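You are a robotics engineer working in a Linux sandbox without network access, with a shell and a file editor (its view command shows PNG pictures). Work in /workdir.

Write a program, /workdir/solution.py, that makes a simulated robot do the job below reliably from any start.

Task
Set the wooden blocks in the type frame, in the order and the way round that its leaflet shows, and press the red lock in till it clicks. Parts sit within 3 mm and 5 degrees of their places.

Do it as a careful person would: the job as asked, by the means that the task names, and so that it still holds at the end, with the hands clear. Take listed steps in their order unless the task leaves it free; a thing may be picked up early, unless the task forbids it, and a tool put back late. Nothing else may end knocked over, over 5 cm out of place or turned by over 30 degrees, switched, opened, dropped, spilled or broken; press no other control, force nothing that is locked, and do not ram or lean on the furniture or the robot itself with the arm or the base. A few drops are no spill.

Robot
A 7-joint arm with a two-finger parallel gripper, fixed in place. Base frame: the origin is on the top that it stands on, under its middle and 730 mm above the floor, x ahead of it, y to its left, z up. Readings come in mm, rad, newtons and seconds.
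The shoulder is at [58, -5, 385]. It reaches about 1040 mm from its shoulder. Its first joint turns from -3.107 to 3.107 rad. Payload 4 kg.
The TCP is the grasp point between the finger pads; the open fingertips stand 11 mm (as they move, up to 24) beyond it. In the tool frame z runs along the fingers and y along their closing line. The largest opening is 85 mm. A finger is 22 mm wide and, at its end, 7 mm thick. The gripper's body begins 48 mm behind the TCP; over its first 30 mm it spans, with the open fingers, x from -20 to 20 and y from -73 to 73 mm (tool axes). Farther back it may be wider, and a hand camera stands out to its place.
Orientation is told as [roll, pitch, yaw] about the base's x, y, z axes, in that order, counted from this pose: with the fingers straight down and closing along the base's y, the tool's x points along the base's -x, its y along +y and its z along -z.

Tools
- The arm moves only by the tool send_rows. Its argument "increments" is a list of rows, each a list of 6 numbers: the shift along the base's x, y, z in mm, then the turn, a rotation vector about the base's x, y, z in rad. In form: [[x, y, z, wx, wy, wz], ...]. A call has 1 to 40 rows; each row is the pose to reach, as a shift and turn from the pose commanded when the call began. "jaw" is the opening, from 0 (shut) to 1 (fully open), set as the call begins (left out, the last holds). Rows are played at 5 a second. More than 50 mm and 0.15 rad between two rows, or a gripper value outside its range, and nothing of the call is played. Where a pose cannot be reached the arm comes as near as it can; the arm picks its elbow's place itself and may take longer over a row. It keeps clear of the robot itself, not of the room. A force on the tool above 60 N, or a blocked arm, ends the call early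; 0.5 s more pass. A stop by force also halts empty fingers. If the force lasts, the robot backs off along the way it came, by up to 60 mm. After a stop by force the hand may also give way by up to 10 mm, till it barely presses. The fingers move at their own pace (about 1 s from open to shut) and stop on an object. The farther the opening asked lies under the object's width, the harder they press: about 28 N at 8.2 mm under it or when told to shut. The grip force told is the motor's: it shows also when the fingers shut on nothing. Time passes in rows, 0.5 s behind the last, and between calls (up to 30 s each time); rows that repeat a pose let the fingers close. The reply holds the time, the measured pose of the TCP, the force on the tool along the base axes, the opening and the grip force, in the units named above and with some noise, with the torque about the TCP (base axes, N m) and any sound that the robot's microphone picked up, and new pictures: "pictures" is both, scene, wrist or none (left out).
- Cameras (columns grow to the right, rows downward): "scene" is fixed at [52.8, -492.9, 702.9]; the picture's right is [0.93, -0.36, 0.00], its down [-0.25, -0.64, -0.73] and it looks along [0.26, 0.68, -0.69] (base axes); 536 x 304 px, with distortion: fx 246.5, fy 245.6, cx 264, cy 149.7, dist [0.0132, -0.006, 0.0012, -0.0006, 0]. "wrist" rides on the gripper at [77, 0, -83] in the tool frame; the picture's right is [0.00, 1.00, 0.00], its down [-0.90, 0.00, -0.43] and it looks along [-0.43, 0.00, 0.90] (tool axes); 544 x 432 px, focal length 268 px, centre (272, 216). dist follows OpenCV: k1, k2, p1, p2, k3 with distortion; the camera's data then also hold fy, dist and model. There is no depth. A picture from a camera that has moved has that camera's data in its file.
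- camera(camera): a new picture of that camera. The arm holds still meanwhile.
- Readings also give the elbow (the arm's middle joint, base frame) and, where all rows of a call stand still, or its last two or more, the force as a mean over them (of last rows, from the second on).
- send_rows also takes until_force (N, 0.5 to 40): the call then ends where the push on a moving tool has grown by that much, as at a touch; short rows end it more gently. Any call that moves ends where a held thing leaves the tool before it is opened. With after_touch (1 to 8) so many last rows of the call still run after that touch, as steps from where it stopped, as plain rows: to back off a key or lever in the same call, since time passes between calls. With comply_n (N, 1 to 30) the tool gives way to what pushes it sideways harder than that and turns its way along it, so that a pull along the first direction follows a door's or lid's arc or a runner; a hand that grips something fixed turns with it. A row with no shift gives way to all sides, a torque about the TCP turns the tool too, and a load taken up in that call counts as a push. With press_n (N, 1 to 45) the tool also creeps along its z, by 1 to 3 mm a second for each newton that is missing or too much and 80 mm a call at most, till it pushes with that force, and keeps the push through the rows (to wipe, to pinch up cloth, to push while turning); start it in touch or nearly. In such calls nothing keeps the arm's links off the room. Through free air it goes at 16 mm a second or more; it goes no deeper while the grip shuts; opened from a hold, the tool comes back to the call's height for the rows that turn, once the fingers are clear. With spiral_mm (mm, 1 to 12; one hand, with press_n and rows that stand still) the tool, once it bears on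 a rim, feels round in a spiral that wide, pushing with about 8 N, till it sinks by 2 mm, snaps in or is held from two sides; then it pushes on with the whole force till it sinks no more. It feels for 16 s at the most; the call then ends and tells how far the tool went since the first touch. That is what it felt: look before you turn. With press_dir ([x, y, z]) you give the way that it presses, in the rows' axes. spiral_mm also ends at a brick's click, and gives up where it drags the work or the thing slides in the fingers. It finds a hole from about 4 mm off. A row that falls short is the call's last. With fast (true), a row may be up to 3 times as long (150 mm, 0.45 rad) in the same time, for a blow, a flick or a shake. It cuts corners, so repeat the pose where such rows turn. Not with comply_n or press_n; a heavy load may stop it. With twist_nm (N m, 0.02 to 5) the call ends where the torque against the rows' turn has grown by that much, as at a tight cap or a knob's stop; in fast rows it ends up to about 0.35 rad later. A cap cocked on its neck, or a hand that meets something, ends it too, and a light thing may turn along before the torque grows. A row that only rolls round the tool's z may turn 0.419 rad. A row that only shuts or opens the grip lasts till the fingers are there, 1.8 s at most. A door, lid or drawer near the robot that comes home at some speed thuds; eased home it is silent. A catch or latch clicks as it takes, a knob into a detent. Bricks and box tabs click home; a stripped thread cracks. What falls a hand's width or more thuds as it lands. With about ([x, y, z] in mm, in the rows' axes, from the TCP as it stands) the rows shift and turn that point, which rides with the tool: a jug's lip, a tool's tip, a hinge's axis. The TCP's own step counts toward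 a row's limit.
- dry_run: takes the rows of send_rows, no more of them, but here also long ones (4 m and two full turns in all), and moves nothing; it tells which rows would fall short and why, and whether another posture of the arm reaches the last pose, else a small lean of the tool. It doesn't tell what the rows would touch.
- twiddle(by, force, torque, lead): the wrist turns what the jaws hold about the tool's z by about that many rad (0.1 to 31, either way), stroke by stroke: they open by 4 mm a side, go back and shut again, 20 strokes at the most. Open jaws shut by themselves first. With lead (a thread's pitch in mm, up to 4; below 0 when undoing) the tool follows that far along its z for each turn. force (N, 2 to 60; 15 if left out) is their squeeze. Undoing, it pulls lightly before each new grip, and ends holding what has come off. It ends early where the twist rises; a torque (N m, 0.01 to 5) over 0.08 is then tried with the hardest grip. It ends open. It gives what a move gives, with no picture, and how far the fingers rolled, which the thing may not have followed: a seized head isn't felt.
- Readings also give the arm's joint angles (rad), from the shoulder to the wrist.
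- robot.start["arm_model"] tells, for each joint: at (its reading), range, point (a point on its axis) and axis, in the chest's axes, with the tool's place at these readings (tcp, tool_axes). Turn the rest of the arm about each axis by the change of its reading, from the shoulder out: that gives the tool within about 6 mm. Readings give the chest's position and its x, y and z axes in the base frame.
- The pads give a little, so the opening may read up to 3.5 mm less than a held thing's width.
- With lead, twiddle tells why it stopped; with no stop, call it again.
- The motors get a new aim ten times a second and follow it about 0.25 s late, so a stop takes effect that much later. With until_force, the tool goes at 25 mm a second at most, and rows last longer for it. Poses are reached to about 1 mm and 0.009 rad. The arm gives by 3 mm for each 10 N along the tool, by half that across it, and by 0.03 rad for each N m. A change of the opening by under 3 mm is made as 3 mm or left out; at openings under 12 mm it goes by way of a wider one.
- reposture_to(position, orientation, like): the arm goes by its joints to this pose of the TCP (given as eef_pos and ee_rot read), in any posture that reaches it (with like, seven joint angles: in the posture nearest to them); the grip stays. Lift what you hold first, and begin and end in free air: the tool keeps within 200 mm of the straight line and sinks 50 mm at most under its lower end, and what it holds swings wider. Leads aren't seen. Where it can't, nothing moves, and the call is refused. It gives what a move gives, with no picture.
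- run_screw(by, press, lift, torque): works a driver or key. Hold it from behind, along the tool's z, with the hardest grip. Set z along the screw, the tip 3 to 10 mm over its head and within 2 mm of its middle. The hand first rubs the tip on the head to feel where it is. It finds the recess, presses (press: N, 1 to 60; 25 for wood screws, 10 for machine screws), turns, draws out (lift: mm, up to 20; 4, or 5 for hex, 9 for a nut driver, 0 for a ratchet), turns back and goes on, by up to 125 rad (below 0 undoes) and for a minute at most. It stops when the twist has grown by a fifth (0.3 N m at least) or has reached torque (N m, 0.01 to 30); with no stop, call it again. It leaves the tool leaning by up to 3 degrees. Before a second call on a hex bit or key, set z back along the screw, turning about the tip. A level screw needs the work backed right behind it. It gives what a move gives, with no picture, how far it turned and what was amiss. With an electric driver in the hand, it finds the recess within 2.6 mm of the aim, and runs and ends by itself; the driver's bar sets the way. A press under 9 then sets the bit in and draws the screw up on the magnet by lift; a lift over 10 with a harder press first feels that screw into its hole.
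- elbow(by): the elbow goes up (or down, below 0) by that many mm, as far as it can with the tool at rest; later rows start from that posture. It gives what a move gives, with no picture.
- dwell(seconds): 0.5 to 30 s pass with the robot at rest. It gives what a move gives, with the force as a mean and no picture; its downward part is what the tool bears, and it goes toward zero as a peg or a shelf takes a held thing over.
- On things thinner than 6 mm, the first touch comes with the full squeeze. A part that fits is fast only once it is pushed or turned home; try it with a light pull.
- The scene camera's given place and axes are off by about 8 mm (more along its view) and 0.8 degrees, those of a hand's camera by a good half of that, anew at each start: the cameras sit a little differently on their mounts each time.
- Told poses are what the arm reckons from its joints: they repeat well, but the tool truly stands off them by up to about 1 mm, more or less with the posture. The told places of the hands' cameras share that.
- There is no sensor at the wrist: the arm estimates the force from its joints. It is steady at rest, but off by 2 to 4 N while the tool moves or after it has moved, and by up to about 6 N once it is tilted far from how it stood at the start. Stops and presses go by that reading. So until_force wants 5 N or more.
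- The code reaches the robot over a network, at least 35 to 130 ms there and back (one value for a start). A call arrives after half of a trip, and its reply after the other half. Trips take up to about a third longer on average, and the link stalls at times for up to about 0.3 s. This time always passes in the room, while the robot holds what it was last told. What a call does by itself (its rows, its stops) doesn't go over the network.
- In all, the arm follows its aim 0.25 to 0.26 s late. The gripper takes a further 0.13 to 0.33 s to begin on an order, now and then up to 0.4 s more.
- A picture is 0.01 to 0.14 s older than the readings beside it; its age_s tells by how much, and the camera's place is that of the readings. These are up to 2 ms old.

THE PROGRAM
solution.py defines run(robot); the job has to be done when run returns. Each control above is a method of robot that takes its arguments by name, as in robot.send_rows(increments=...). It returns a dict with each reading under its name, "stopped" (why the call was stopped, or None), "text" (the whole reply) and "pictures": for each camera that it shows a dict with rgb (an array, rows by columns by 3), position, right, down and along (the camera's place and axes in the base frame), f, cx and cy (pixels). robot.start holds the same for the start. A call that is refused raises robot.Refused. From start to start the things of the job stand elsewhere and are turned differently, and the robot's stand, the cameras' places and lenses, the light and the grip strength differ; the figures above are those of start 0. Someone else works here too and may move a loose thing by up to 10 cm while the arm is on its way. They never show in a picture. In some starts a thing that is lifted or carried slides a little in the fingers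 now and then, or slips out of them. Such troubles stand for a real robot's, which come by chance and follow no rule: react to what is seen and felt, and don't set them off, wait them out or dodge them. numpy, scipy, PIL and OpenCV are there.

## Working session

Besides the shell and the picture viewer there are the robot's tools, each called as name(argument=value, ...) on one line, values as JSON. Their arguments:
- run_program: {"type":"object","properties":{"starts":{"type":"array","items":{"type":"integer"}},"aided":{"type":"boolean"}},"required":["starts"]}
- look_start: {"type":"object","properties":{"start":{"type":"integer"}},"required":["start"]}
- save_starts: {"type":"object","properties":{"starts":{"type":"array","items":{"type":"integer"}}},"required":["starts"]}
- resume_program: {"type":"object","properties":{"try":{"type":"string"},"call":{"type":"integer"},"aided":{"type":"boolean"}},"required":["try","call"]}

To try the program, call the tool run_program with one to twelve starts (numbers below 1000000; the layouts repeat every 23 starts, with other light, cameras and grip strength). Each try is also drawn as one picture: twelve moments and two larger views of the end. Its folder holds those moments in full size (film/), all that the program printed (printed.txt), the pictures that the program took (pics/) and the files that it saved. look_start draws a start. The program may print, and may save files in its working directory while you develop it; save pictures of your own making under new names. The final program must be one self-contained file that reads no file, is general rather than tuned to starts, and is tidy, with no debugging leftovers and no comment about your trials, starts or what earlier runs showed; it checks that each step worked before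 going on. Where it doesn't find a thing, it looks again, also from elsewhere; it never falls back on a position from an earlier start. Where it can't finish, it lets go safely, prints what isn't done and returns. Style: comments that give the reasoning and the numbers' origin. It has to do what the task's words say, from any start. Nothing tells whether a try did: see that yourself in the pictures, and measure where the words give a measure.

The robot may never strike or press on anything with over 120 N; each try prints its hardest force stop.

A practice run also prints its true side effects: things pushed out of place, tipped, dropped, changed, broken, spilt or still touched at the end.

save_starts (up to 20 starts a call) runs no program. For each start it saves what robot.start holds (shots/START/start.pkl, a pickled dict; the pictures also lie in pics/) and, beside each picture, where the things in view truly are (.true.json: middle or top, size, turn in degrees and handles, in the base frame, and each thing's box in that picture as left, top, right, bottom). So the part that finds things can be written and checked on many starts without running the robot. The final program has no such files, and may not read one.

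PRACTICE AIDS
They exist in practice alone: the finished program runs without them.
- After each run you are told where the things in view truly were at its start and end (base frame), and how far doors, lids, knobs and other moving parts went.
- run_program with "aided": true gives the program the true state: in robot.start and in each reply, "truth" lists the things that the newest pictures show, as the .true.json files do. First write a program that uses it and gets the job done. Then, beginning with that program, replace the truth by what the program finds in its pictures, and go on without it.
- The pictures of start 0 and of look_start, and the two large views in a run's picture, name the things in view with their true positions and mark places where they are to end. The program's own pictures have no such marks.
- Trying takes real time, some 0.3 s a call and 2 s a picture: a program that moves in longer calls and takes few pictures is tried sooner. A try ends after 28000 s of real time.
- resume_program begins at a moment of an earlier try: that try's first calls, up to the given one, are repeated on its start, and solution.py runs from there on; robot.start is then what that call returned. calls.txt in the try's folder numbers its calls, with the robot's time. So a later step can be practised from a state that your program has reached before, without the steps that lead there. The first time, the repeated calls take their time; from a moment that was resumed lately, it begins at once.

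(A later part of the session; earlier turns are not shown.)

```bash
cd /workdir && cat src/c_parts.py src/d_arm.py
```

```text
# ---------------------------------------------------------------- finding the parts

def correlate(window, template):
    return cv2.matchTemplate(window, template, cv2.TM_CCORR)


class Patch:
    """A square of a view round a point, against which likenesses of parts are slid.

    The camera smears colour but keeps brightness sharp.  So colour tells a part's
    silhouette, and green, in which black and pink ink are both dark, tells its glyph.
    """

    PITCH = 1.25    # mm to a patch pixel: a letter's 7.5 mm stroke is six pixels wide
    BORDER = 3      # pixels of bare ground expected round a part

    def __init__(self, view, classes, point, radius):
        self.view = view
        depth = max(40.0, (point - view.eye) @ view.pose[:3, 2])
        self.zoom = depth / view.focal[0] / self.PITCH
        n = int(radius / self.PITCH)
        self.corner = view.project(point) - n / self.zoom
        grid = np.dstack(np.meshgrid(np.arange(2 * n), np.arange(2 * n))) / self.zoom + self.corner
        self.classes = sample(self.split(classes), grid)
        self.seen = self.classes.sum(axis=2)
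        self.green = sample(view.rgb[..., 1], grid) / 255

    @staticmethod
    def split(classes):
        return np.eye(4, 3, dtype=np.float32)[classes]

    def match(self, part, T, slide, glyph=1.0):
        """Slide the part's likeness by up to that many mm; gives the best score (to 1) and pose.

        glyph is the credit for the printing face if it is turned away and can't be checked.
        """
        def pixels(points):
            return (self.view.project(points) - self.corner) * self.zoom

        corners = apply(T, part.corners)
        outline = hull(pixels(corners))
        low = np.floor(outline.min(axis=0)).astype(int) - self.BORDER
        size = np.ceil(outline.max(axis=0)).astype(int) + self.BORDER + 1 - low
        n = int(slide / self.PITCH)
        first, last = np.maximum(low - n, 0), np.clip(low + size + n, 0, len(self.seen))
        if np.any(last - first < size):
            return 0.0, T
        window = np.s_[first[1]:last[1], first[0]:last[0]]
        seen, green = self.seen[window], self.green[window]
        drawn = np.full(size[::-1], UNKNOWN, np.uint8)
        cv2.polylines(drawn, [np.round((outline - low) * 16).astype(np.int32)], True, NEUTRAL,
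                      2 * self.BORDER - 1, shift=4)
        fill(drawn, [outline - low], part.colour)
        if part.glyph and unit(apply(inverse(T), self.view.eye) - BODY / 2 * Z)[2] > 0.2:
            face, ink = np.zeros((2, *drawn.shape), np.uint8)
            fill(face, [hull(pixels(corners[1::2])) - low], 1)
            face = cv2.erode(face, np.ones((2, 2), np.uint8), anchor=(1, 1))
            for height in (0, RELIEF):
                fill(ink, [pixels(apply(T, g + height * Z)) - low for g in part.glyph], 1)
            drawn[ink > 0] = part.ink
            glyph = self.ink_contrast(seen, green, np.float32(face), np.float32(ink & face))
        expected = np.float32(drawn != UNKNOWN)
        # A part may be hidden by a third at no loss.
        silhouette = (correlate(self.classes[window], self.split(drawn))
                      / np.maximum(correlate(seen, expected), 0.67 * expected.sum()))
        score = silhouette * (0.4 + 0.6 * glyph)
        row, column = np.unravel_index(score.argmax(), score.shape)
        by = (first + (column, row) - low) / self.zoom
        middle = self.view.on_level(self.view.project(T[:3, 3]) + by, T[2, 3])
        return float(score[row, column]), shifted(T, middle - T[:3, 3])

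    @staticmethod
    def ink_contrast(seen, green, face, ink):
        """The correlation of ink with darkness over the visible pixels of the face."""
        n = correlate(seen, face) + 1
        inked, mean = correlate(seen, ink) / n, correlate(seen * green, face) / n
        variance = np.maximum(correlate(seen * green ** 2, face) / n - mean ** 2, 1e-4)
        return (inked * mean - correlate(seen * green, ink) / n) / np.sqrt(
            variance * np.maximum(inked * (1 - inked), 0.1))


def climb(match, part, T, slide, axes=(Z,)):
    """Improve a match by turning the part about these axes, in steps of 0.1 and then 0.04 rad."""
    best = match(part, T, slide)
    for step in (0.1, 0.04):
        for _ in range(10):
            start = best
            for sign, axis in itertools.product((1, -1), axes):
                tried = match(part, turned(best[1], sign * step * axis), 4)
                if tried[0] > best[0] + 0.001:
                    best = tried
            if best is start:
                break
    return best


def without(view, known):
    """The view's classes, with the parts at these poses blanked out."""
    classes = view.classes.copy()
    for part, T in known.items():
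        fill(classes, [hull(view.project(apply(T, CUBE * (part.half + (0.7, 0.7, 1.5)))))], UNKNOWN)
    return classes


def blobs(view, classes):
    """Coloured patches of a part's size or a few parts', as (middle, radius, ruddy share)."""
    coloured = ((classes == WOOD) | (classes == RUDDY)).astype(np.uint8)
    joined = cv2.morphologyEx(coloured, cv2.MORPH_CLOSE, np.ones((5, 5), np.uint8))
    count, labels = cv2.connectedComponents(cv2.morphologyEx(joined, cv2.MORPH_OPEN, np.ones((3, 3))))
    for label in range(1, count):
        rows, columns = np.nonzero(labels == label)
        if len(rows) < 40:
            continue
        outline = np.array([view.on_level(uv, BODY / 2) for uv in hull(np.c_[columns, rows])])
        middle = (outline.min(axis=0) + outline.max(axis=0)) / 2
        radius = np.linalg.norm(outline - middle, axis=1).max()
        # The smallest face, the end of the I, has 400 square mm.
        if (cv2.contourArea(np.float32(outline[:, :2])) > 380 and radius < 110
                and view.shows(outline).any()):
            yield middle, radius, np.mean(classes[rows, columns] == RUDDY)


def could_be(part, ruddy):
    """Whether a blob with this share of pink or red can hold the part."""
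    if part is LOCK:
        return ruddy > 0.25
    return ruddy < 0.8 and (part.ink != RUDDY or ruddy > 0.02)


UPRIGHT = np.eye(4)
ON_EDGE = [pose(turn=sign * np.pi / 2 * axis) for axis in (Y, X) for sign in (1, -1)]
FACE_DOWN = pose(turn=np.pi * X)
MATCHED = 0.6       # right matches score 0.7 to 0.9; another letter of like width scores below them
ANYHOW = (5, 5, 5, 0.2, 0.2, 0.2)       # the spread of a part that may lie raised and tilted


def resting(part, xy, yaw, way=UPRIGHT):
    """The pose of a part that lies on the bench, turned over by way."""
    return flat(*xy, -part.lowest(way), yaw) @ way


def levelled(part, T):
    """The pose flat on the bench or the channel's floor that T is close to, else None."""
    axis = np.abs(T[2, :3]).argmax()
    lean = np.cross(T[:3, axis] * np.sign(T[2, axis]), Z)
    level = turned(T, unit(lean) * np.arcsin(np.linalg.norm(lean)))
    drop = min(part.lowest(level), part.lowest(level) - FLOOR, key=abs)
    return shifted(level, -drop * Z) if np.linalg.norm(lean) < 0.07 and drop < 2.5 else None


def hole_agrees(view, part, T, blockers):
    """Whether the view bears out which way up the lock lies: only its underside has a dark hole."""
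    for normal in (Z, X, -X, -Z) if part is LOCK else ():
        points = apply(T, normal * part.half + np.outer((-12, -2, 0, 2, 12), Y))
        if (unit(view.eye - points[2]) @ T[:3, :3] @ normal > 0.4
                and view.shows(points, blockers).all()):
            grey = sample(view.grey, view.project(points)[None])[0]
            # The hole is darker than the face by about 1.3 in log brightness.
            if (min(grey[0], grey[4]) - grey[1:4].min() > 0.4) != (normal[2] < 0):
                return False
    return True


def sightings(view, parts, known, plausible):
    """Every good match of these parts, upright, to the view's blobs, as (score, pose, part)."""
    classes, found = without(view, known), []
    for middle, radius, ruddy in blobs(view, classes):
        if not plausible(middle):
            continue
        patch = Patch(view, classes, middle, radius + 55)
        for part in (p for p in parts if could_be(p, ruddy)):
            tried = [patch.match(part, resting(part, middle[:2], yaw), max(10, radius - 20))
                     for yaw in np.arange(0, np.pi * (2 - part.either_way), np.pi / 10)]
            for score, T in sorted(tried, key=lambda t: -t[0])[:2]:
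                if score > MATCHED - 0.1:
                    found.append((*climb(patch.match, part, T, 8), part))
    return found


def in_sight(view, part, T, known):
    """Whether most of a part's upper side shows in the view."""
    corners = apply(T, part.corners)
    top = corners[np.argsort(corners[:, 2])[4:]]
    points = np.vstack([k * top + (1 - k) * top.mean(axis=0) for k in (0.2, 0.5, 0.7, 0.9)])
    others = [p.box(U) for p, U in known.items() if p is not part]
    return view.shows(points + RELIEF * Z, others).mean() > 0.75


def rematch(view, part, T, slide, known):
    """Score and pose of a part near where it is believed to be; None if the view doesn't show it."""
    if not in_sight(view, part, T, known):
        return None
    classes = without(view, {p: U for p, U in known.items() if p is not part})
    return climb(Patch(view, classes, T[:3, 3], slide + 55).match, part, T, slide)


def seek(views, parts, known, plausible):
    """Poses of those of the parts that the views show upright on the bench."""
    found = [s for view in views if parts for s in sightings(view, parts, known, plausible)]
    rated = []
    for _, T, part in sorted(found, key=lambda s: -s[0]):
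        if not any(p is part and gap(T, U)[0] < 20 and gap(T, U)[1] < 0.3 for _, U, p in rated):
            scores = [m[0] for m in (rematch(v, part, T, 16, known) for v in views) if m]
            # The added middling score makes a match count for more the more views bear it out.
            rated.append((np.mean(scores + [MATCHED]), T, part))
    poses = {}
    for score, T, part in sorted(rated, key=lambda s: -s[0]):
        if score > MATCHED + 0.01 and part not in poses and all(
                gap(T, U)[0] > 18 for U in poses.values()):
            poses[part] = T
    return poses


def seek_fallen(views, part, point, known, blockers):
    """The merit and pose of a part that lies anyhow near a point, in views from several sides."""
    patches = [Patch(view, without(view, known), point, 100) for view in views]

    def match(part, T, slide):
        """Match in each view, and put the part where the lines of sight meet."""
        scores, A, b = [], 1e-3 * np.eye(3), np.zeros(3)
        for patch in patches:
            score, U = patch.match(part, T, slide, 0.5 if part.glyph else 1.0)
            sight = unit(U[:3, 3] - patch.view.eye)
            across = score * (np.eye(3) - np.outer(sight, sight))
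            scores, A, b = scores + [score], A + across, b + across @ (U[:3, 3] - T[:3, 3])
        return np.mean(scores), shifted(T, np.linalg.solve(A, b))

    rated = []
    for way in (UPRIGHT, *ON_EDGE, FACE_DOWN):
        tried = [match(part, resting(part, point[:2], yaw, way), 35)
                 for yaw in np.arange(0, np.pi * (2 - part.either_way), np.pi / 10)]
        for _, T in sorted(tried, key=lambda t: -t[0])[:3]:
            T, support = fit_pose(views, part, climb(match, part, T, 10, (Z, X, Y))[1], ANYHOW, blockers)
            sure = (all(hole_agrees(view, part, T, blockers) for view in views)
                    and min(box.distance(apply(T, 0.6 * part.body)).min() for box in blockers) > -3)
            rated.append((sure * support * match(part, T, 2)[0], T))
    return max(rated, key=lambda r: r[0])

# ---------------------------------------------------------------- the arm

DOWN = np.diag([1.0, -1.0, -1.0, 1.0])          # fingers down, camera toward +x
TOLD_ZERO = np.diag([-1.0, 1.0, -1.0])          # the tool's axes at roll, pitch and yaw 0


class Stuck(Exception):
    """The job can't go on."""


class Arm:
    """Moves the tool and keeps the readings."""

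    def __init__(self, robot):
        self.robot = robot
        self.read(robot.start)
        self.aim = self.tool.copy()             # the commanded pose, from which rows count
        self.mount = np.eye(4)                  # from the camera's told pose to its true one
        self.bumps = 0                          # journeys that were cut short
        # The camera's told place and the tool's differ by a steady shift of a millimetre or so.
        self.offset = robot.start["pictures"]["wrist"]["position"] - apply(self.tool, CAMERA)
        model = robot.start["arm_model"]
        joints = np.array(model["point"]) + robot.start["chest position"]
        self.shoulder = np.append(joints[0, :2], joints[1, 2])
        self.upper, self.fore = np.linalg.norm(np.diff(joints[[1, 3, 5]], axis=0), axis=1)
        self.hand = np.linalg.norm(np.subtract(model["tcp"], model["point"][5]))
        self.bend_limit, self.wrist_limit = model["range"][3][1], model["range"][5][1]

    def read(self, reply):
        self.reply = reply
        self.tool = pose(reply["eef_pos"])
        self.tool[:3, :3] = Rotation.from_euler("xyz", reply["ee_rot"]).as_matrix() @ TOLD_ZERO
        self.opening, self.joints = reply["width"], reply["joint angles"]

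    def look(self):
        """A new picture of the hand camera."""
        return self.view(self.robot.camera(camera="wrist"))

    def view(self, reply):
        picture = dict(reply["pictures"]["wrist"])
        picture["position"] = picture["position"] - self.offset
        return View(picture, self.mount, self.tool, self.opening)

    def follow(self, poses, **options):
        """Play the poses as rows.  True if the last was reached with nothing in the way."""
        for first in range(0, len(poses), 40):
            part = poses[first:first + 40]
            rows = [[*(T[:3, 3] - self.aim[:3, 3]), *turn_of(T @ inverse(self.aim))] for T in part]
            self.read(self.robot.send_rows(increments=np.array(rows).tolist(), **options))
            if self.reply["stopped"] or "out of reach" in self.reply["text"]:
                self.aim = self.tool.copy()
                return False
            # Readings scatter by half a millimetre round the commanded pose; leaning a
            # little toward them removes what a stop has left wrong in the belief.
            self.aim = blend(part[-1], self.tool, 0.25)
        return True

    def journey(self, poses, **options):
        """Follow a way through free air, in stretches of 12 rows with an eye on the elbow.

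        The arm swings its elbow sideways as the hand rolls, by some 70 mm a stretch.  Left
        alone, that adds up till it meets the wall, so it is put back on top from 90 mm on.
        """
        for stretch in np.array_split(poses, (len(poses) + 11) // 12):
            wrist = self.tool[:3, 3] - self.hand * self.tool[:3, 2]
            across = unit(np.cross(Z, wrist - self.shoulder))
            if abs((self.reply["elbow"] - self.shoulder) @ across) > 90:
                self.read(self.robot.elbow(by=200))
            if not self.follow(stretch, **options):
                self.bumps += "left the tool" not in self.reply["text"]
                if self.bumps > 3:
                    raise Stuck("something that isn't seen is in the arm's way")
                return False
        return True

    def straight(self, goal, step=30.0, **options):
        """Go there along a line, by step mm a row (five rows a second)."""
        distance, angle = gap(self.aim, goal)
        n = int(max(distance / step, angle / 0.1)) + 1
        return self.follow([blend(self.aim, goal, (i + 1) / n) for i in range(n)], **options)

    def feel(self, goal, step, force):
        """Go there in short steps, but stop at a touch of that force.  True if nothing was met."""
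        self.aim = blend(self.aim, self.tool, 0.5)
        return self.straight(goal, step, until_force=force)

    def spiral(self, radius, force):
        """Bear down and feel round for a hole."""
        self.follow([self.aim] * 5, press_n=force, press_dir=[0, 0, -1], spiral_mm=radius)
        self.aim = self.tool.copy()

    def grip(self, opening):
        """Open or shut the fingers; the single row lasts till they are there."""
        self.follow([self.aim], jaw=float(np.clip(opening / 85, 0, 1)))

    def polar(self, T):
        """A tool pose as bearing, radius and height about the first joint, roll and tilt.

        The roll is the camera's heading counted from outward, close to the last joint's angle.
        """
        x, y = T[:2, 3] - self.shoulder[:2]
        upright = T @ DOWN
        tilt = unit(np.cross(Z, upright[:3, 2])) * tilt_of(upright)
        heading = yaw_of(pose(turn=-tilt) @ upright)
        bearing = np.arctan2(y, x)
        return np.array([bearing, np.hypot(x, y), T[2, 3], wrap(heading - bearing),
                         *apply(pose(turn=-heading * Z), tilt)[:2]])

    def from_polar(self, p):
        point = self.shoulder[:2] + p[1] * np.array([np.cos(p[0]), np.sin(p[0])])
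        return flat(*point, p[2], p[0] + p[3]) @ pose(turn=(p[4], p[5], 0)) @ DOWN

    def here(self):
        """The polar form of the present pose, with the roll on the side where the wrist is."""
        p = self.polar(self.aim)
        if abs(p[3]) > 2.6 and p[3] * self.joints[6] < 0:
            p[3] -= np.sign(p[3]) * 2 * np.pi
        return p

    def sweep(self, stations, step):
        """Rows through polar stations: they go round the base and never across the wrist's stop."""
        poses = []
        for a, b in zip(stations, stations[1:]):
            d = b - a
            length = np.linalg.norm((d[0] * max(a[1], b[1]), d[1], d[2]))
            n = int(max(length / step, np.linalg.norm((d[0] + d[3], d[4], d[5])) / 0.13)) + 1
            poses += [self.from_polar(a + d * (i + 1) / n) for i in range(n)]
        return poses

    def wound(self, goal):
        """Whether the wrist has turned over, so that its last joint would run out on the way there.

        It can do so where the hand passes through the line of the forearm.
        """
        off = self.joints[6] - self.here()[3]
        return abs(off) > 1.3 and abs(self.polar(goal)[3] + off) > 2.7

    def reposture(self):
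        """Keep the tool's pose, but go by joints to the plain posture, with the arm in one plane."""
        bearing, _, _, roll, _, _ = self.here()
        try:
            self.read(self.robot.reposture_to(position=self.reply["eef_pos"],
                                              orientation=self.reply["ee_rot"],
                                              like=[bearing, 0.5, 0, 2.4, 0, 0.25, roll]))
        except self.robot.Refused:
            return False
        self.aim = self.tool.copy()
        return True

    def slack(self, T):
        """How far the joints stay from their stops at this tool pose, in rad."""
        way = T[:3, 3] - self.hand * T[:3, 2] - self.shoulder
        d = np.linalg.norm(way)
        bend = np.arccos(np.clip((d * d - self.upper ** 2 - self.fore ** 2)
                                 / (2 * self.upper * self.fore), -1, 1))
        sag = np.arctan2(self.upper * np.sin(bend), self.fore + self.upper * np.cos(bend))
        forearm = apply(pose(turn=sag * unit(np.cross(Z, way))), unit(way))
        wrist = np.arccos(np.clip(forearm @ T[:3, 2], -1, 1))
        # Near full stretch (a bend under 0.3) the arm has little say over its tool.
        slack = min(self.bend_limit - bend, bend - 0.3, self.wrist_limit - wrist)
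        # The robot's mast stands behind its left shoulder: the farther the arm turns that way,
        # the more the upper arm has to lean forward to keep the elbow off the mast's head.
        lean = np.arccos(way[2] / d) - (bend - sag)
        return min(slack, lean - np.clip(0.5 * np.arctan2(way[1], way[0]) - 0.08, 0, 0.45))

    def reaches(self, T, spare=0.0):
        """Whether the arm can hold this tool pose with so many rad to spare."""
        # Beyond a roll of 2.5 the arm swings its elbow far out to spare the last joint.
        return self.slack(T) > 0.03 + spare and abs(self.polar(T)[3]) < 2.5 - spare


def blend(A, B, share):
    """The pose that share of the way from A to B."""
    T = pose(turn=share * turn_of(B @ inverse(A))) @ A
    T[:3, 3] = A[:3, 3] + share * (B[:3, 3] - A[:3, 3])
    return T
```

```bash
cd /workdir && cat src/e_plan.py
```

```text
# ---------------------------------------------------------------- planning

CARRY = 42.0        # height of a carried part's underside: 10 over the row, and no far fall
ENTRY = 6.0         # a part goes down this far right of its place, then slides up to it
# The robot's own stand, measured in its pictures, with 8 mm to spare: foot, plate, column, mast.
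STAND = [Post(0, 0, 124, 76), Box(np.eye(4), (-130, -143, 60), (128, 223, 109)),
         Post(60, 0, 60, 440), Post(-70, 130, 50, 1200)]


def slot(part):
    """A part's place in the frame's axes.

    The row has 2.8 mm of slack.  The blocks use half of it, so that the lock goes in freely.
    """
    i = PARTS.index(part)
    x = -INNER[0] + sum(p.width + 0.15 for p in PARTS[:i]) + 0.3 + part.width / 2
    return pose((PIN_X if part is LOCK else x, 0, FLOOR + BODY / 2))


def raised(tool, part, G):
    """The tool pose above this one at which a part, sitting at G in the hand, is at carrying height."""
    return shifted(tool, max(20.0, CARRY - part.lowest(tool @ G)) * Z)


class Grip:
    """How the fingers take a part: G is the part's pose in the tool's axes."""

    def __init__(self, part, G, spare=14, cost=0.0):
        self.part, self.G, self.cost = part, G, cost
        self.axis = int(np.abs(G[1, :3]).argmax())
        self.span = int(2 * part.half[self.axis])
        self.opening = self.span + spare

    def height(self, way):
        """How far the hand stays off the bench when it sets the part down this way up."""
        tool = resting(self.part, (0, 0), 0, way) @ inverse(self.G)
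        return apply(tool, hand_points(self.span))[:, 2].min()

    def load(self):
        """Points of the shut hand and of the part in it."""
        return np.vstack([hand_points(self.span), apply(self.G, self.part.body)])


def grips(part, T, axes, leans, shifts, depths, spares):
    """Ways to take a part that lies at T between two of its faces, the plainest first.

    The fingers close along one of the part's axes, lean about it, are shifted sideways,
    reach to a depth below the part's middle, and open by a spare beyond its width.
    """
    found = []
    for axis, sign, lean, depth in itertools.product(axes, (1, -1), leans, depths):
        closing = sign * T[:3, axis]
        if abs(closing[2]) > 0.6:               # any steeper, and one finger lies under the part
            continue
        down = unit(closing * closing[2] - Z)
        square = pose(T[:3, 3])
        square[:3, :3] = np.c_[np.cross(closing, down), closing, down]
        tip = tip_reach(2 * part.half[axis] - 2)
        pad = loft(2, (-10, 10, 0, 0, tip - 1), (-10, 10, 0, 0, tip - 31))      # 4 square mm a point
        leaning = apply(pose(turn=-lean * Y), pad)
        # The pad's lowest corner goes to that depth below the part's middle, and the patch
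        # where it touches the part is centred on it.
        sink = depth - leaning[:, 2].max() - np.cos(lean) - abs(np.sin(lean))
        touching = leaning[:, 2] + sink > -np.abs(down @ T[:3, :3]) @ part.half
        for shift, spare in itertools.product(shifts, spares) if touching.any() else ():
            G = inverse(square @ pose((shift - leaning[touching, 0].mean(), 0, sink), -lean * Y)) @ T
            area = 4 * np.all(np.abs(apply(inverse(G), pad)) < part.half, axis=1).sum()
            # The hand's lean when it sets the part down, upright or else on an edge.
            later = abs(np.arccos(np.clip(-G[2, 2], -1, 1)) - np.pi / 2 * (T[2, 2] < -0.7))
            # A square, centred, deep grip with wide fingers is the safest.
            cost = (20 * max(abs(lean), later) + 0.5 * abs(shift) + 0.6 * (14 - spare)
                    - 0.3 * depth + 0.1 * max(0, 180 - area))
            if area > 70:                       # square mm; about a third of the usual hold
                found.append(Grip(part, G, spare, cost))
    return sorted(found, key=lambda g: g.cost)


def row_grips(part, T):
    """Grips with which the part can go into the channel.

    They take it by its ends and stop 1 mm above its middle: that is 1.5 above the rim.
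    A part that lies aslant in the frame may leave room only for a shallower grip.
    """
    return grips(part, T, axes=(1,), leans=np.arange(-0.36, 0.4, 0.12),
                 shifts=(0, -2.5, 2.5, -5, 5, -9, 9), depths=(-1, -4), spares=(14, 8))


class Room:
    """What is known of the bench, and the search for ways through it."""

    def __init__(self, arm):
        self.arm = arm
        self.frame, self.leaflet = None, None
        self.fixed, self.screens = list(STAND), []
        self.parts = {}                         # the pose of each part whose place is known
        self.seated = set()                     # those that the hand has set in the channel

    def furnish(self, frame, leaflet):
        self.frame, self.leaflet, self.screens = frame, leaflet, [Leaflet.box(leaflet)]
        # Beside the job's 80 cm of bench lie other jobs' low things, and their leaflets behind.
        self.fixed = STAND + FrameShape.boxes(frame) + self.screens + [
            Box(frame, (-900, 430, 0), (900, 600, 900)),
            Box(frame, (400, -130, 0), (500, 130, 28)), Box(frame, (500, -240, 0), (900, 430, 45)),
            Box(frame, (-900, -240, 0), (-420, 430, 45)),
            Box(frame, (460, 160, 0), (900, 430, 270)), Box(frame, (-900, 160, 0), (-460, 430, 270))]

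    def at_slot(self, part, T):
        """Whether a pose is the part's place, by the task's 3 mm and 5 degrees.

        Along the row 4 mm will do, as each part pushes the one before it home.
        """
        off = inverse(self.frame @ slot(part)) @ T
        return np.all(np.abs(off[:3, 3]) < (4, 3, 3)) and any(
            gap(off, pose(turn=k * np.pi * Z))[1] < np.radians(5) for k in range(1 + part.either_way))

    def in_row(self, part):
        return part in self.seated and part in self.parts and self.at_slot(part, self.parts[part])

    def due(self):
        return next((p for p in BLOCKS if not self.in_row(p)), LOCK)

    def on_frame(self, part):
        return np.all(np.abs(apply(inverse(self.frame), self.parts[part][:3, 3])[:2]) < np.add(OUTER, 5))

    def enter(self, part, T, frame):
        """Record a part's pose from a picture that has the frame at this pose.

        In the row, the channel tells it better than the picture.
        """
        placed = part in self.seated and self.at_slot(part, self.frame @ inverse(frame) @ T)
        self.parts[part] = self.frame @ slot(part) if placed else T

    def in_the_way(self):
        """A later part that has to leave the frame before the due one can go in, else None."""
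        due = self.due()
        later = [p for p in PARTS[PARTS.index(due) + 1:] if p in self.parts and self.on_frame(p)]
        # While the part is merely out of sight, those that stand in their places stay.
        return max((p for p in later if due in self.parts or not self.in_row(p)), default=None,
                   key=lambda p: (round(self.parts[p][2, 3]), PARTS.index(p)))

    def neighbours(self, part):
        """The loose parts within the hand's width of a part, the nearest first."""
        apart = {p: gap(T, self.parts[part])[0] for p, T in self.parts.items()}
        return sorted((p for p in apart if 0 < apart[p] < 90 and not self.in_row(p)), key=apart.get)

    def clearance(self, tool, points, but=None):
        """The least distance of points, given in the tool's axes, from anything."""
        points = apply(tool, points)
        things = self.fixed + [p.box(T) for p, T in self.parts.items() if p is not but]
        return min(points[:, 2].min(), *(thing.distance(points).min() for thing in things))

    def lane(self, tool, grip, opening):
        """The least clearance of the hand, shut and open, on its way down to a part and back."""
        top = raised(tool, grip.part, grip.G)
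        if not (self.arm.reaches(tool) and self.arm.reaches(top)):
            return -np.inf
        least = np.inf
        for share, width in ((0, opening), (0, grip.span), (0.3, opening), (1, opening)):
            least = min(least, self.clearance(blend(tool, top, share), hand_points(width), grip.part))
            if least < 0:
                break
        return least

    def takes(self, candidates, T):
        """Those of the grips that the hand can reach at a part's pose, the best first."""
        rated = []
        for grip in candidates:
            tool = T @ inverse(grip.G)
            room = self.lane(tool, grip, grip.opening)
            if room > 1.0:
                cost = grip.cost + 3 * max(0, 4 - room) + 2 * max(0, abs(self.arm.polar(tool)[3]) - 1.8)
                rated.append((cost, grip))
            # No grip further down the list can beat one that is cheaper than its bare cost.
            while rated and min(c for c, _ in rated) <= grip.cost + 1e-6:
                rated.sort(key=lambda r: r[0])
                yield rated.pop(0)[1]
        yield from (grip for _, grip in sorted(rated, key=lambda r: r[0]))

    def way_in(self, grip, spare=0.0):
        """The part's pose in its slot if this grip can set it there, else None."""
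        place = self.frame @ slot(grip.part)
        ways = [place @ pose(turn=k * np.pi * Z) for k in range(1 + grip.part.either_way)]
        ways = [T for T in ways if grip.axis == 1 and self.arm.reaches(T @ inverse(grip.G), spare)
                and self.lane(T @ inverse(grip.G), grip, grip.span + 8) > 0.4]
        return min(ways, key=lambda T: abs(self.arm.polar(T @ inverse(grip.G))[3]), default=None)

    def way_down(self, grip, near, ways):
        """A pose on the bench, one of these ways up, at which this grip can leave the part, else None."""
        part = grip.part
        spots = apply(self.frame, [(x, y, 0) for x in range(-320, 321, 20) for y in range(-180, 181, 20)])
        things = self.fixed + [p.box(T) for p, T in self.parts.items() if p is not part]
        room = np.min([thing.distance(spots + 5 * Z) for thing in things], axis=0)
        radius = np.linalg.norm((spots - self.arm.shoulder)[:, :2], axis=1)
        # Room for the part's half diagonal and a finger, at an easy distance for the arm.
        spots = spots[(room > 55) & (radius > 280) & (radius < 620)]
        spots = spots[np.argsort(np.linalg.norm(spots - near[:3, 3], axis=1))][:120:4]
        ways = [way for way in ways if grip.height(way) > 1]
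        for way, spot, turn in itertools.product(ways, spots, (0, 1, -1, 2, -2, 3, -3, 4)):
            T = resting(part, spot[:2], yaw_of(self.frame) + turn * np.pi / 4, way)
            if self.lane(T @ inverse(grip.G), grip, grip.span + 14) > min(3, grip.height(way) - 0.5) and (
                    way is not UPRIGHT or part is not self.due() or self.straight_in(part, T)):
                return T
        return None

    def straight_in(self, part, T):
        """A grip that takes the part from this pose into the row, else None."""
        able = self.takes(row_grips(part, T), T)
        # The part may come to sit in the fingers up to 0.03 rad otherwise than planned.
        return next((grip for grip in able if self.way_in(grip, spare=0.03) is not None), None)

    def plan(self, part):
        """The grip to take a part with: one that leads into the row, else one to set it down afresh."""
        T = self.parts[part]
        grip = self.straight_in(part, T) if part is self.due() and T[2, 2] > 0.7 else None
        if grip:
            return grip
        leans = np.arange(-1.2 if T[2, 2] < 0.7 else -0.75, 0.8, 0.15)
        candidates = grips(part, T, axes=(0, 1), leans=leans, shifts=(0, -4, 4, -8, 8, -12, 12, -18, 18),
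                           depths=(7, 4, -1, -5, -12), spares=(14, 7))
        # A part that lies on its face needs two quarter turns, with a new grip between them.
        # One that can't be turned where it lies is first brought into the open.
        for ways in ([UPRIGHT], ON_EDGE, [FACE_DOWN])[:2 - round(T[2, 2])]:
            able = (g for g in candidates if max(map(g.height, ways)) > 3)
            grip = next((g for g in self.takes(able, T) if self.way_down(g, T, ways) is not None), None)
            if grip:
                return grip
        return None

    def route(self, goal, points):
        """Rows to the goal that keep these points of the hand clear of things, or None."""
        arm = self.arm
        start, end = arm.here(), arm.polar(goal)
        # Where the hand begins or ends in a tight spot, no more than that can be asked on the way.
        room = min(8.0, *(self.clearance(T, points) - 1 for T in (arm.aim, goal)))
        slack = min(0.01, arm.slack(arm.aim) - 0.01)
        # If the direct way is barred, go by a point at which the wrist does its turning.
        low, high = sorted((start[0], end[0]))
        top = max(start[2], end[2])
        hubs = np.array(list(itertools.product(np.arange(low - 0.4, high + 0.41, 0.2),
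                                               range(250, 651, 80), {top, top + 50, max(top, 310)})))
        points_at = np.array([arm.from_polar(np.r_[hub, 0, 0, 0])[:3, 3] for hub in hubs])
        length = sum(np.linalg.norm(points_at - T[:3, 3], axis=1) for T in (arm.aim, goal))
        detours = [[]] + [[np.r_[hub, start[3:]], np.r_[hub, end[3:]]]
                          for hub in hubs[np.argsort(length + 2 * hubs[:, 2])]]
        for detour in detours:
            poses = arm.sweep([start, *detour, end], 30)
            if all(arm.slack(T) > slack and self.clearance(T, points) > room for T in poses):
                return poses
        return None

    def unwind(self, points, **options):
        """Turn the wrist back to its plain posture.

        That swings the hand by up to 200 mm, the least where it is nearly in line with the
        forearm: low and close to the base.  There, a spot far from the leaflet is taken.
        """
        arm = self.arm
        roll = np.clip(arm.here()[3] - arm.joints[6], -2, 2)    # the last joint near its middle
        # Farther left than 1.2 rad, the elbow would meet the mast.
        bearings = np.linspace(-1.5, 1.2, 10)
        spots = [arm.from_polar([bearing, 280, 140, roll, 0, 0]) for bearing in bearings]

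        def cost(T):
            return gap(T, arm.aim)[0] / 10 - min(200, self.screens[0].distance(apply(T, points)).min())

        for spot in sorted(filter(arm.reaches, spots), key=cost)[:3]:
            poses = self.route(spot, points)
            if poses is not None and arm.journey(poses, **options) and arm.reposture():
                note('UNWOUND', arm.joints)
                return

    def travel(self, goal, points, **options):
        """Go there with these points of the hand clear of things.  True if the hand arrives."""
        if self.screens and self.arm.wound(goal):
            self.unwind(points, **options)
        poses = self.route(goal, points)
        return poses is not None and self.arm.journey(poses, **options)

    def go(self, goal, opening):
        """Take the empty hand there, opening it on the way."""
        return self.travel(goal, hand_points(opening), jaw=opening / 85)
```

```bash
cd /workdir && cat src/f_job.py | head -330
```

```text
# ---------------------------------------------------------------- looking

HIGH, LOW = 290.0, 170.0        # heights to look from; at the first the fingers clear the leaflet
# The stretch of bench on which the parts can lie, in the frame's axes.
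CELLS = np.array([(x, y, BODY) for x in range(-380, 381, 40) for y in range(-220, 261, 40)], float)
# Shares of edge points that fit.  A true pose has some 0.9; chance edges bear out a false one
# by up to a half.  It takes more to believe in a new pose than to keep an old one.
KEEP, BELIEVE = 0.55, 0.75


class Scout:
    """Takes the hand camera about and keeps the room's record of where things are."""

    def __init__(self, robot, arm, room):
        self.robot, self.arm, self.room, self.parts = robot, arm, room, room.parts
        self.first_view, self.first_tool = arm.view(robot.start), arm.tool

    def look(self):
        view = self.arm.look()
        view.screens = self.room.screens
        return view

    def rolls(self, *rolls):
        """These rolls of the hand or their opposites, whichever begin on the side where it is."""
        return np.copysign(1, self.arm.here()[3]) * np.array(rolls)

    def look_at(self, frame, points, weights, rolls, heights, across=(-200, -100, 0, 100, 200)):
        """Take a picture from where the most of these points show, near ones counting most."""
        arm, rated = self.arm, []
        sight = copy.copy(self.first_view)
        sight.screens = self.room.screens
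        for x, y, z, roll in itertools.product(range(-320, 321, 80), across, heights, rolls):
            tool = arm.from_polar([*arm.polar(frame @ pose((x, y, z)))[:3], roll, 0, 0])
            if arm.reaches(tool) and self.room.clearance(tool, hand_points(85)) > 15:
                sight.pose = tool @ inverse(self.first_tool) @ self.first_view.pose
                # A point counts in full up to 1.3 times the camera's height away.
                near = 1.3 * sight.eye[2] / np.linalg.norm(points - sight.eye, axis=1)
                worth = weights * np.minimum(1, near ** 3) * sight.shows(points)
                rated.append((worth.sum() / np.sqrt(z), tool))
        for _, tool in sorted(rated, key=lambda r: -r[0]):
            if self.room.go(tool, 85):
                return self.look()
        raise Stuck("there is no free place to look from")

    def survey(self):
        """Find the frame, the leaflet and the parts, and calibrate the camera on them."""
        arm = self.arm
        pictures = [View(self.robot.start["pictures"]["scene"]), self.first_view]
        start = arm.here()
        # Out to where the arm is clear of its mast at the looking height.
        arm.follow(arm.sweep([start, np.r_[start[0], max(start[1], 470), HIGH, start[3:]]], 30))
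        for _ in range(3):
            guess = max(map(spot_frame, pictures), key=lambda s: s[0])[1]
            # The guess may be half a turn out, so both sides count alike.
            cells, views = apply(guess, CELLS - 20 * Y), []
            weights = np.exp(-np.sum(((CELLS - 20 * Y) / (400, 220, np.inf)) ** 2, axis=1))
            for roll in self.rolls(1.7, 0, -1.7):
                views.append(self.look_at(guess, cells, weights, [roll], [HIGH], range(-100, 101, 50)))
                weights[views[-1].shows(cells)] *= 0.6
            if self.take_stock(views, guess) and self.refine(views):
                return
            self.parts.clear()
            pictures = views + [View(self.robot.camera(camera="scene")["pictures"]["scene"])]
        raise Stuck("the type frame was not found")

    def refine(self, views):
        """Pin down the camera and the frame with nearer views, two over each end of the frame.

        Turning the hand tells where the camera sits on it; only moving it far tells its heading.
        """
        frame = self.room.frame
        points = np.array([apply(frame, (x, 0, RIM)) for x in (-150, -75, 0, 75, 150)]
                          + [T[:3, 3] for T in self.parts.values()])
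        weights = np.r_[np.full(5, 3.0), np.ones(len(self.parts))]
        along = np.clip(apply(inverse(frame), points)[:, 0] / 150, -1.3, 1.3)
        near = [self.look_at(frame, points, weights * 10 ** (end * along), [roll], [LOW])
                for end, roll in zip((1, -1, -1, 1), self.rolls(1.5, 1.5, -1.5, -1.5))]
        return self.fit_all(views + near, frame, (2, 1.5, 1.5))

    def take_stock(self, views, guess):
        """Make out the bench in the first views.  False if the frame isn't where it was guessed."""
        def plausible(point):
            return np.all(np.abs(apply(inverse(guess), point)[:2]) < (385, 280))

        parts = seek(views, PARTS, {}, plausible)
        # Till the camera is calibrated the views disagree by some 15 mm, so each is matched
        # alone.  The blocks serve for that, as their edges are far stronger than the frame's.
        alone = {}
        for view, (part, T) in itertools.product(views, parts.items()):
            match = rematch(view, part, T, 16, {})
            if match and match[0] > MATCHED:
                alone[view, part] = fit_pose([view], part, match[1], (3, 3, 3, 0.01, 0.01, 0.1),
                                             reaches=(2, 2))[0]
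        if len(alone) < 6:                      # too few to fix the camera's six unknowns
            return False
        self.arm.mount, parts, _ = calibrate(views, parts, self.arm.mount, (2, 2), alone)
        frame, support = fit_pose(views, FrameShape, snap(views, FrameShape, guess, 30, 30),
                                  on_bench(3, 0.02), reaches=(2, 1.5))
        right, left = (brass_at(views, apply(frame, (x, 0, PIN_TOP - 2))) for x in (PIN_X, -PIN_X))
        note('stock', len(parts), len(alone), support, right, left)
        # The pin tells the frame's two ends apart, so it has to show at one of them alone.
        if support < KEEP or abs(right - left) < 0.15:
            return False
        frame = frame @ pose(turn=np.pi * (left > right) * Z)
        self.room.furnish(frame, find_leaflet(views, frame))
        # What was taken for a part may have been one of the leaflet's drawings.
        for view in views:
            view.screens = self.room.screens
        for part, T in parts.items():
            scores = [m[0] for m in (rematch(v, part, T, 4, parts) for v in views) if m]
            if scores and np.mean(scores) > MATCHED:
                self.parts[part] = T
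        self.parts.update(seek(views, self.missing(), self.parts, self.plausible))
        return self.fit_all(views, frame, (2, 1.5))

    def fit_all(self, views, frame, reaches):
        """Fit camera, frame and parts together.  True if the edges bear it out."""
        self.arm.mount, poses, support = calibrate(views, {**self.parts, FrameShape: frame},
                                                   self.arm.mount, reaches)
        self.room.furnish(poses.pop(FrameShape), self.room.leaflet)
        self.parts.update(poses)
        note('fit_all', support, self.arm.mount[:3, 3], turn_of(self.arm.mount) * 1e3, self.room.frame[:2, 3], np.degrees(yaw_of(self.room.frame)), [p.name for p in self.missing()])
        return support > BELIEVE

    def plausible(self, point):
        """Whether a point lies on this job's stretch of the bench, short of the things beside it."""
        x, y, _ = apply(inverse(self.room.frame), point)
        return -250 < y < 330 and abs(x) < (395 if abs(y) < 140 else 460)

    def missing(self):
        return [part for part in PARTS if part not in self.parts]

    def blockers(self, part):
        """What may hide a part's edges: the frame's rim and the other parts."""
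        return FrameShape.boxes(self.room.frame)[:4] + [
            p.box(T) for p, T in self.parts.items() if p is not part]

    def fit(self, view, part, T):
        """A part's pose by its edges, and the share of them that fit."""
        blockers, fits = self.blockers(part), []
        # The lock is nearly square across, so each of its long sides is tried as the upper one.
        for k in range(4 if part is LOCK and not self.room.at_slot(part, T) else 1):
            U = T @ pose(turn=k * np.pi / 2 * Y)
            if levelled(part, U) is None:
                U, support = fit_pose([view], part, U, (3, 3, 1, 0.03, 0.03, 0.1), blockers)
            # One picture tells height poorly, so a part that seems to lie flat is taken to lie flat.
            if levelled(part, U) is not None:
                U, support = fit_pose([view], part, levelled(part, U), on_bench(3, 0.1), blockers)
            fits.append((U, support * hole_agrees(view, part, U, blockers)))
        T, support = max(fits, key=lambda f: f[1] + 0.1 * (f is fits[0]))
        note('fit', part.name, ['%.2f' % f[1] for f in fits], T[:3, 3], np.degrees(yaw_of(T)), np.degrees(tilt_of(T)), apply(inverse(self.room.frame @ slot(part)), T[:3, 3]) if self.room.at_slot(part, T) else '')
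        return T, support

    def frame_in(self, view, others=()):
        """The frame's pose as this picture has it; the known one if too little of it shows.

        Arm and camera together may misplace it by 4 mm, but also all else in the same picture.
        """
        frame = self.room.frame
        blockers = [p.box(T) for p, T in self.parts.items()] + list(others)
        best = (frame, KEEP)
        for along, across in itertools.product((0, 2.5, -2.5), (0, 2, -2, 4, -4, 6, -6)):
            T, support = fit_pose([view], FrameShape, frame @ pose((along, across, 0)),
                                  (0.3, 1, 0.01, 1e-4, 1e-4, 0.005), blockers, (3, 2, 1.5), frame)
            # Only the frame's ends tell a shift along it, so that has to be clearly better.
            if support > best[1] + (0.06 if along else 0.01):
                best = (T, support)
        note('frame %.2f' % best[1], (inverse(frame) @ best[0])[:3, 3], turn_of(inverse(frame) @ best[0]) * 1e3)
        return best[0]

    def can_judge(self, view, part):
        """Whether a known part is in sight, and so near that a pixel spans about a millimetre."""
        T = self.parts[part]
        return np.linalg.norm(T[:3, 3] - view.eye) < 300 and in_sight(view, part, T, self.parts)

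    def update(self, view):
        """Bring the record up to date with a picture taken with the hand empty."""
        room = self.room
        frame = self.frame_in(view) if room.seated else room.frame
        for part, T in list(self.parts.items()):
            if not self.can_judge(view, part):
                continue
            # In the row a part has no silhouette of its own, and its edges alone vouch for it.
            score, T = (1, frame @ slot(part)) if room.in_row(part) else rematch(view, part, T, 8, self.parts)
            T, support = self.fit(view, part, T)
            if support < KEEP or score < MATCHED and support < 0.8:
                note('   FORGET', part.name, score, support)
                del self.parts[part]
            else:
                room.enter(part, T, frame)
        for part, T in seek([view], self.missing(), self.parts, self.plausible).items():
            T, support = self.fit(view, part, T)
            # One that seems to lie partly inside something else in truth leans on it.
            if support > BELIEVE and room.clearance(T, part.body * (1, 1, 0.6)) > -2:
                note('   FOUND', part.name)
                room.enter(part, T, frame)
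        for part in room.seated.intersection(self.missing()):
            place = frame @ slot(part)
            if in_sight(view, part, place, self.parts) and view.share(
                    apply(place, (0, 22, BODY / 2)), part.colour) > 0.5:
                T, support = self.fit(view, part, place)
                if support > BELIEVE:
                    note('   FOUND in row', part.name)
                    room.enter(part, T, frame)

    def proofread(self):
        """Look over the whole row once more, as it can't be mended once the lock is in."""
        unseen = BLOCKS
        for _ in range(3):
            if unseen and self.room.due() is LOCK:
                points = np.vstack([apply(self.parts[p], p.corners) for p in unseen])
                view = self.look_at(self.room.frame, points, 1, (-2, -1, 0, 1, 2), [LOW - 40])
                unseen = [p for p in unseen if not self.can_judge(view, p)]
                note('PROOFREAD unseen', [p.name for p in unseen])
                self.update(view)

    def recognise(self, view, part):
        """Make sure from near which part lies where this one is believed, and which way round."""
        T = self.parts.pop(part)
        rated = [(rematch(view, p, T @ pose(turn=k * np.pi * Z), 8, self.parts), p) for p in PARTS
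                 for k in range(2 - p.either_way) if not self.room.in_row(p)]
        rated = sorted((r for r in rated if r[0] and r[0][0] > MATCHED), key=lambda r: -r[0][0])
        note('recognise', [(p.name, round(m[0], 2)) for m, p in rated[:3]])
        if rated and (rated[0][1] is not part or gap(rated[0][0][1], T)[1] > 1):
            (_, T), part = rated[0]
            note('   MISTAKEN', part.name)
            T = self.fit(view, part, T)[0]
        self.parts[part] = T

    def examine(self, point):
        """Look from three sides at a patch that no known part explains: one may have fallen there."""
        around = point + CUBE * (35, 35, 10)
        views = [self.look_at(self.room.frame, around, 1, [roll], [LOW], range(-240, 241, 60))
                 for roll in self.rolls(2.0, 0, -2.0)]
        sought = self.missing()
        for view in views:
            self.update(view)
        # What a single picture made of the patch is now put to the test of all three.
        for part in sought:
            if part in self.parts and not self.room.in_row(part) and np.linalg.norm(
                    self.parts[part][:3, 3] - point) < 30:
                del self.parts[part]
        views = [view for view in views if view.shows(around).mean() > 0.6]
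        while len(views) > 1 and self.missing():
            # The row is not blanked out, as the part may lie on top of it.
            loose = {p: T for p, T in self.parts.items() if not self.room.in_row(p)}
            (merit, T), part = max(((seek_fallen(views, p, point, loose, self.blockers(p)), p)
                                    for p in self.missing()), key=lambda r: r[0][0])
            note('EXAMINE', point, len(views), part.name, merit, T[:3, 3], T[2, :3], part.lowest(T))
            if merit < 0.35:                    # about KEEP times MATCHED
                return
            self.room.enter(part, T if levelled(part, T) is None else levelled(part, T), self.room.frame)

    def search(self, part, near):
        """Look over the bench, first round a point, till the part is found or one that may cover it."""
        room, examined = self.room, []
        cells = apply(room.frame, CELLS)
        weights = 1 + 20 * np.exp(-(np.linalg.norm(cells - near, axis=1) / 130) ** 2)
        weights *= np.min([thing.distance(cells) for thing in room.fixed], axis=0) > 0
        for look in range(10):
            view = self.look_at(room.frame, cells, weights, (-2, -1, 0, 1, 2), (LOW, HIGH))
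            self.update(view)
            strays = [b[0] for b in blobs(view, without(view, self.parts)) if self.plausible(b[0])]
            # On top of the row a part makes no patch of its own.
            if look == 3:
                strays += [T[:3, 3] for p, T in self.parts.items() if room.in_row(p)]
            for point in sorted(strays, key=lambda p: np.linalg.norm(p - near)):
                if part not in self.parts and sum(np.linalg.norm(point - p) < 30 for p in examined) < 2:
                    examined.append(point)
                    self.examine(point)
            if part in self.parts or room.in_the_way():
                return
            weights[view.shows(cells)] *= 0.05
        raise Stuck(f"the {part.name} was not found")


# ---------------------------------------------------------------- the job

class Job:
    """Moves the parts, one at a time, and checks each move by the fingers' opening and by sight."""

    def __init__(self, robot):
        self.arm = Arm(robot)
        self.room = Room(self.arm)
        self.scout = Scout(robot, self.arm, self.room)
        self.parts = self.room.parts
        self.last_seen = {}                     # where to begin a search for each part
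        self.held = None                        # the grip, while a part is in the hand
        self.doubted = []
        self.locked = False

    def holding(self):
        """Whether the part is still in the fingers; if it isn't, note where it was lost."""
        # The pads give up to 3.5 mm; on nothing the fingers shut by the full 10 asked.
        if self.held and not -5 < self.arm.opening - self.held.span < 2:
            note('LOST', self.held.part.name)
            self.last_seen[self.held.part] = (self.arm.tool @ self.held.G)[:3, 3] * (1, 1, 0)
            self.let_go(8)
        return self.held is not None

    def let_go(self, spare):
        """Open the fingers and lift them off."""
        arm, grip = self.arm, self.held
        self.held = None
        arm.grip(max(grip.span, arm.opening) + spare)
        arm.straight(raised(arm.aim, grip.part, grip.G))

    def doubt(self, part):
        """The fingers can't get at a part where it is believed to lie: measure it afresh."""
        self.doubted.append(part)
        if self.doubted.count(part) > 4:
            raise Stuck(f"the fingers can't get at the {part.name}")
        self.scout.examine(self.parts.pop(part)[:3, 3])

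    def take(self, grip):
        """Pick a part up.  False if it wasn't where it was believed to be, or didn't come."""
        arm, room, part = self.arm, self.room, grip.part
        believed = self.parts[part]
        note('TAKE', part.name, 'axis', grip.axis, 'cost %.1f' % grip.cost, grip.opening, grip.G[:3, 3])
        if not room.go(raised(believed @ inverse(grip.G), part, grip.G), grip.opening):
            return False
        view = self.scout.look()
        self.scout.update(view)
        if part in self.parts and tilt_of(self.parts[part]) < 0.01 and not room.on_frame(part):
            self.scout.recognise(view, part)
        # If it has been moved by more than the open fingers allow for, the grip is planned anew.
        if part not in self.parts or np.any(np.greater(gap(self.parts[part], believed), (6, 0.1))):
            return False
```

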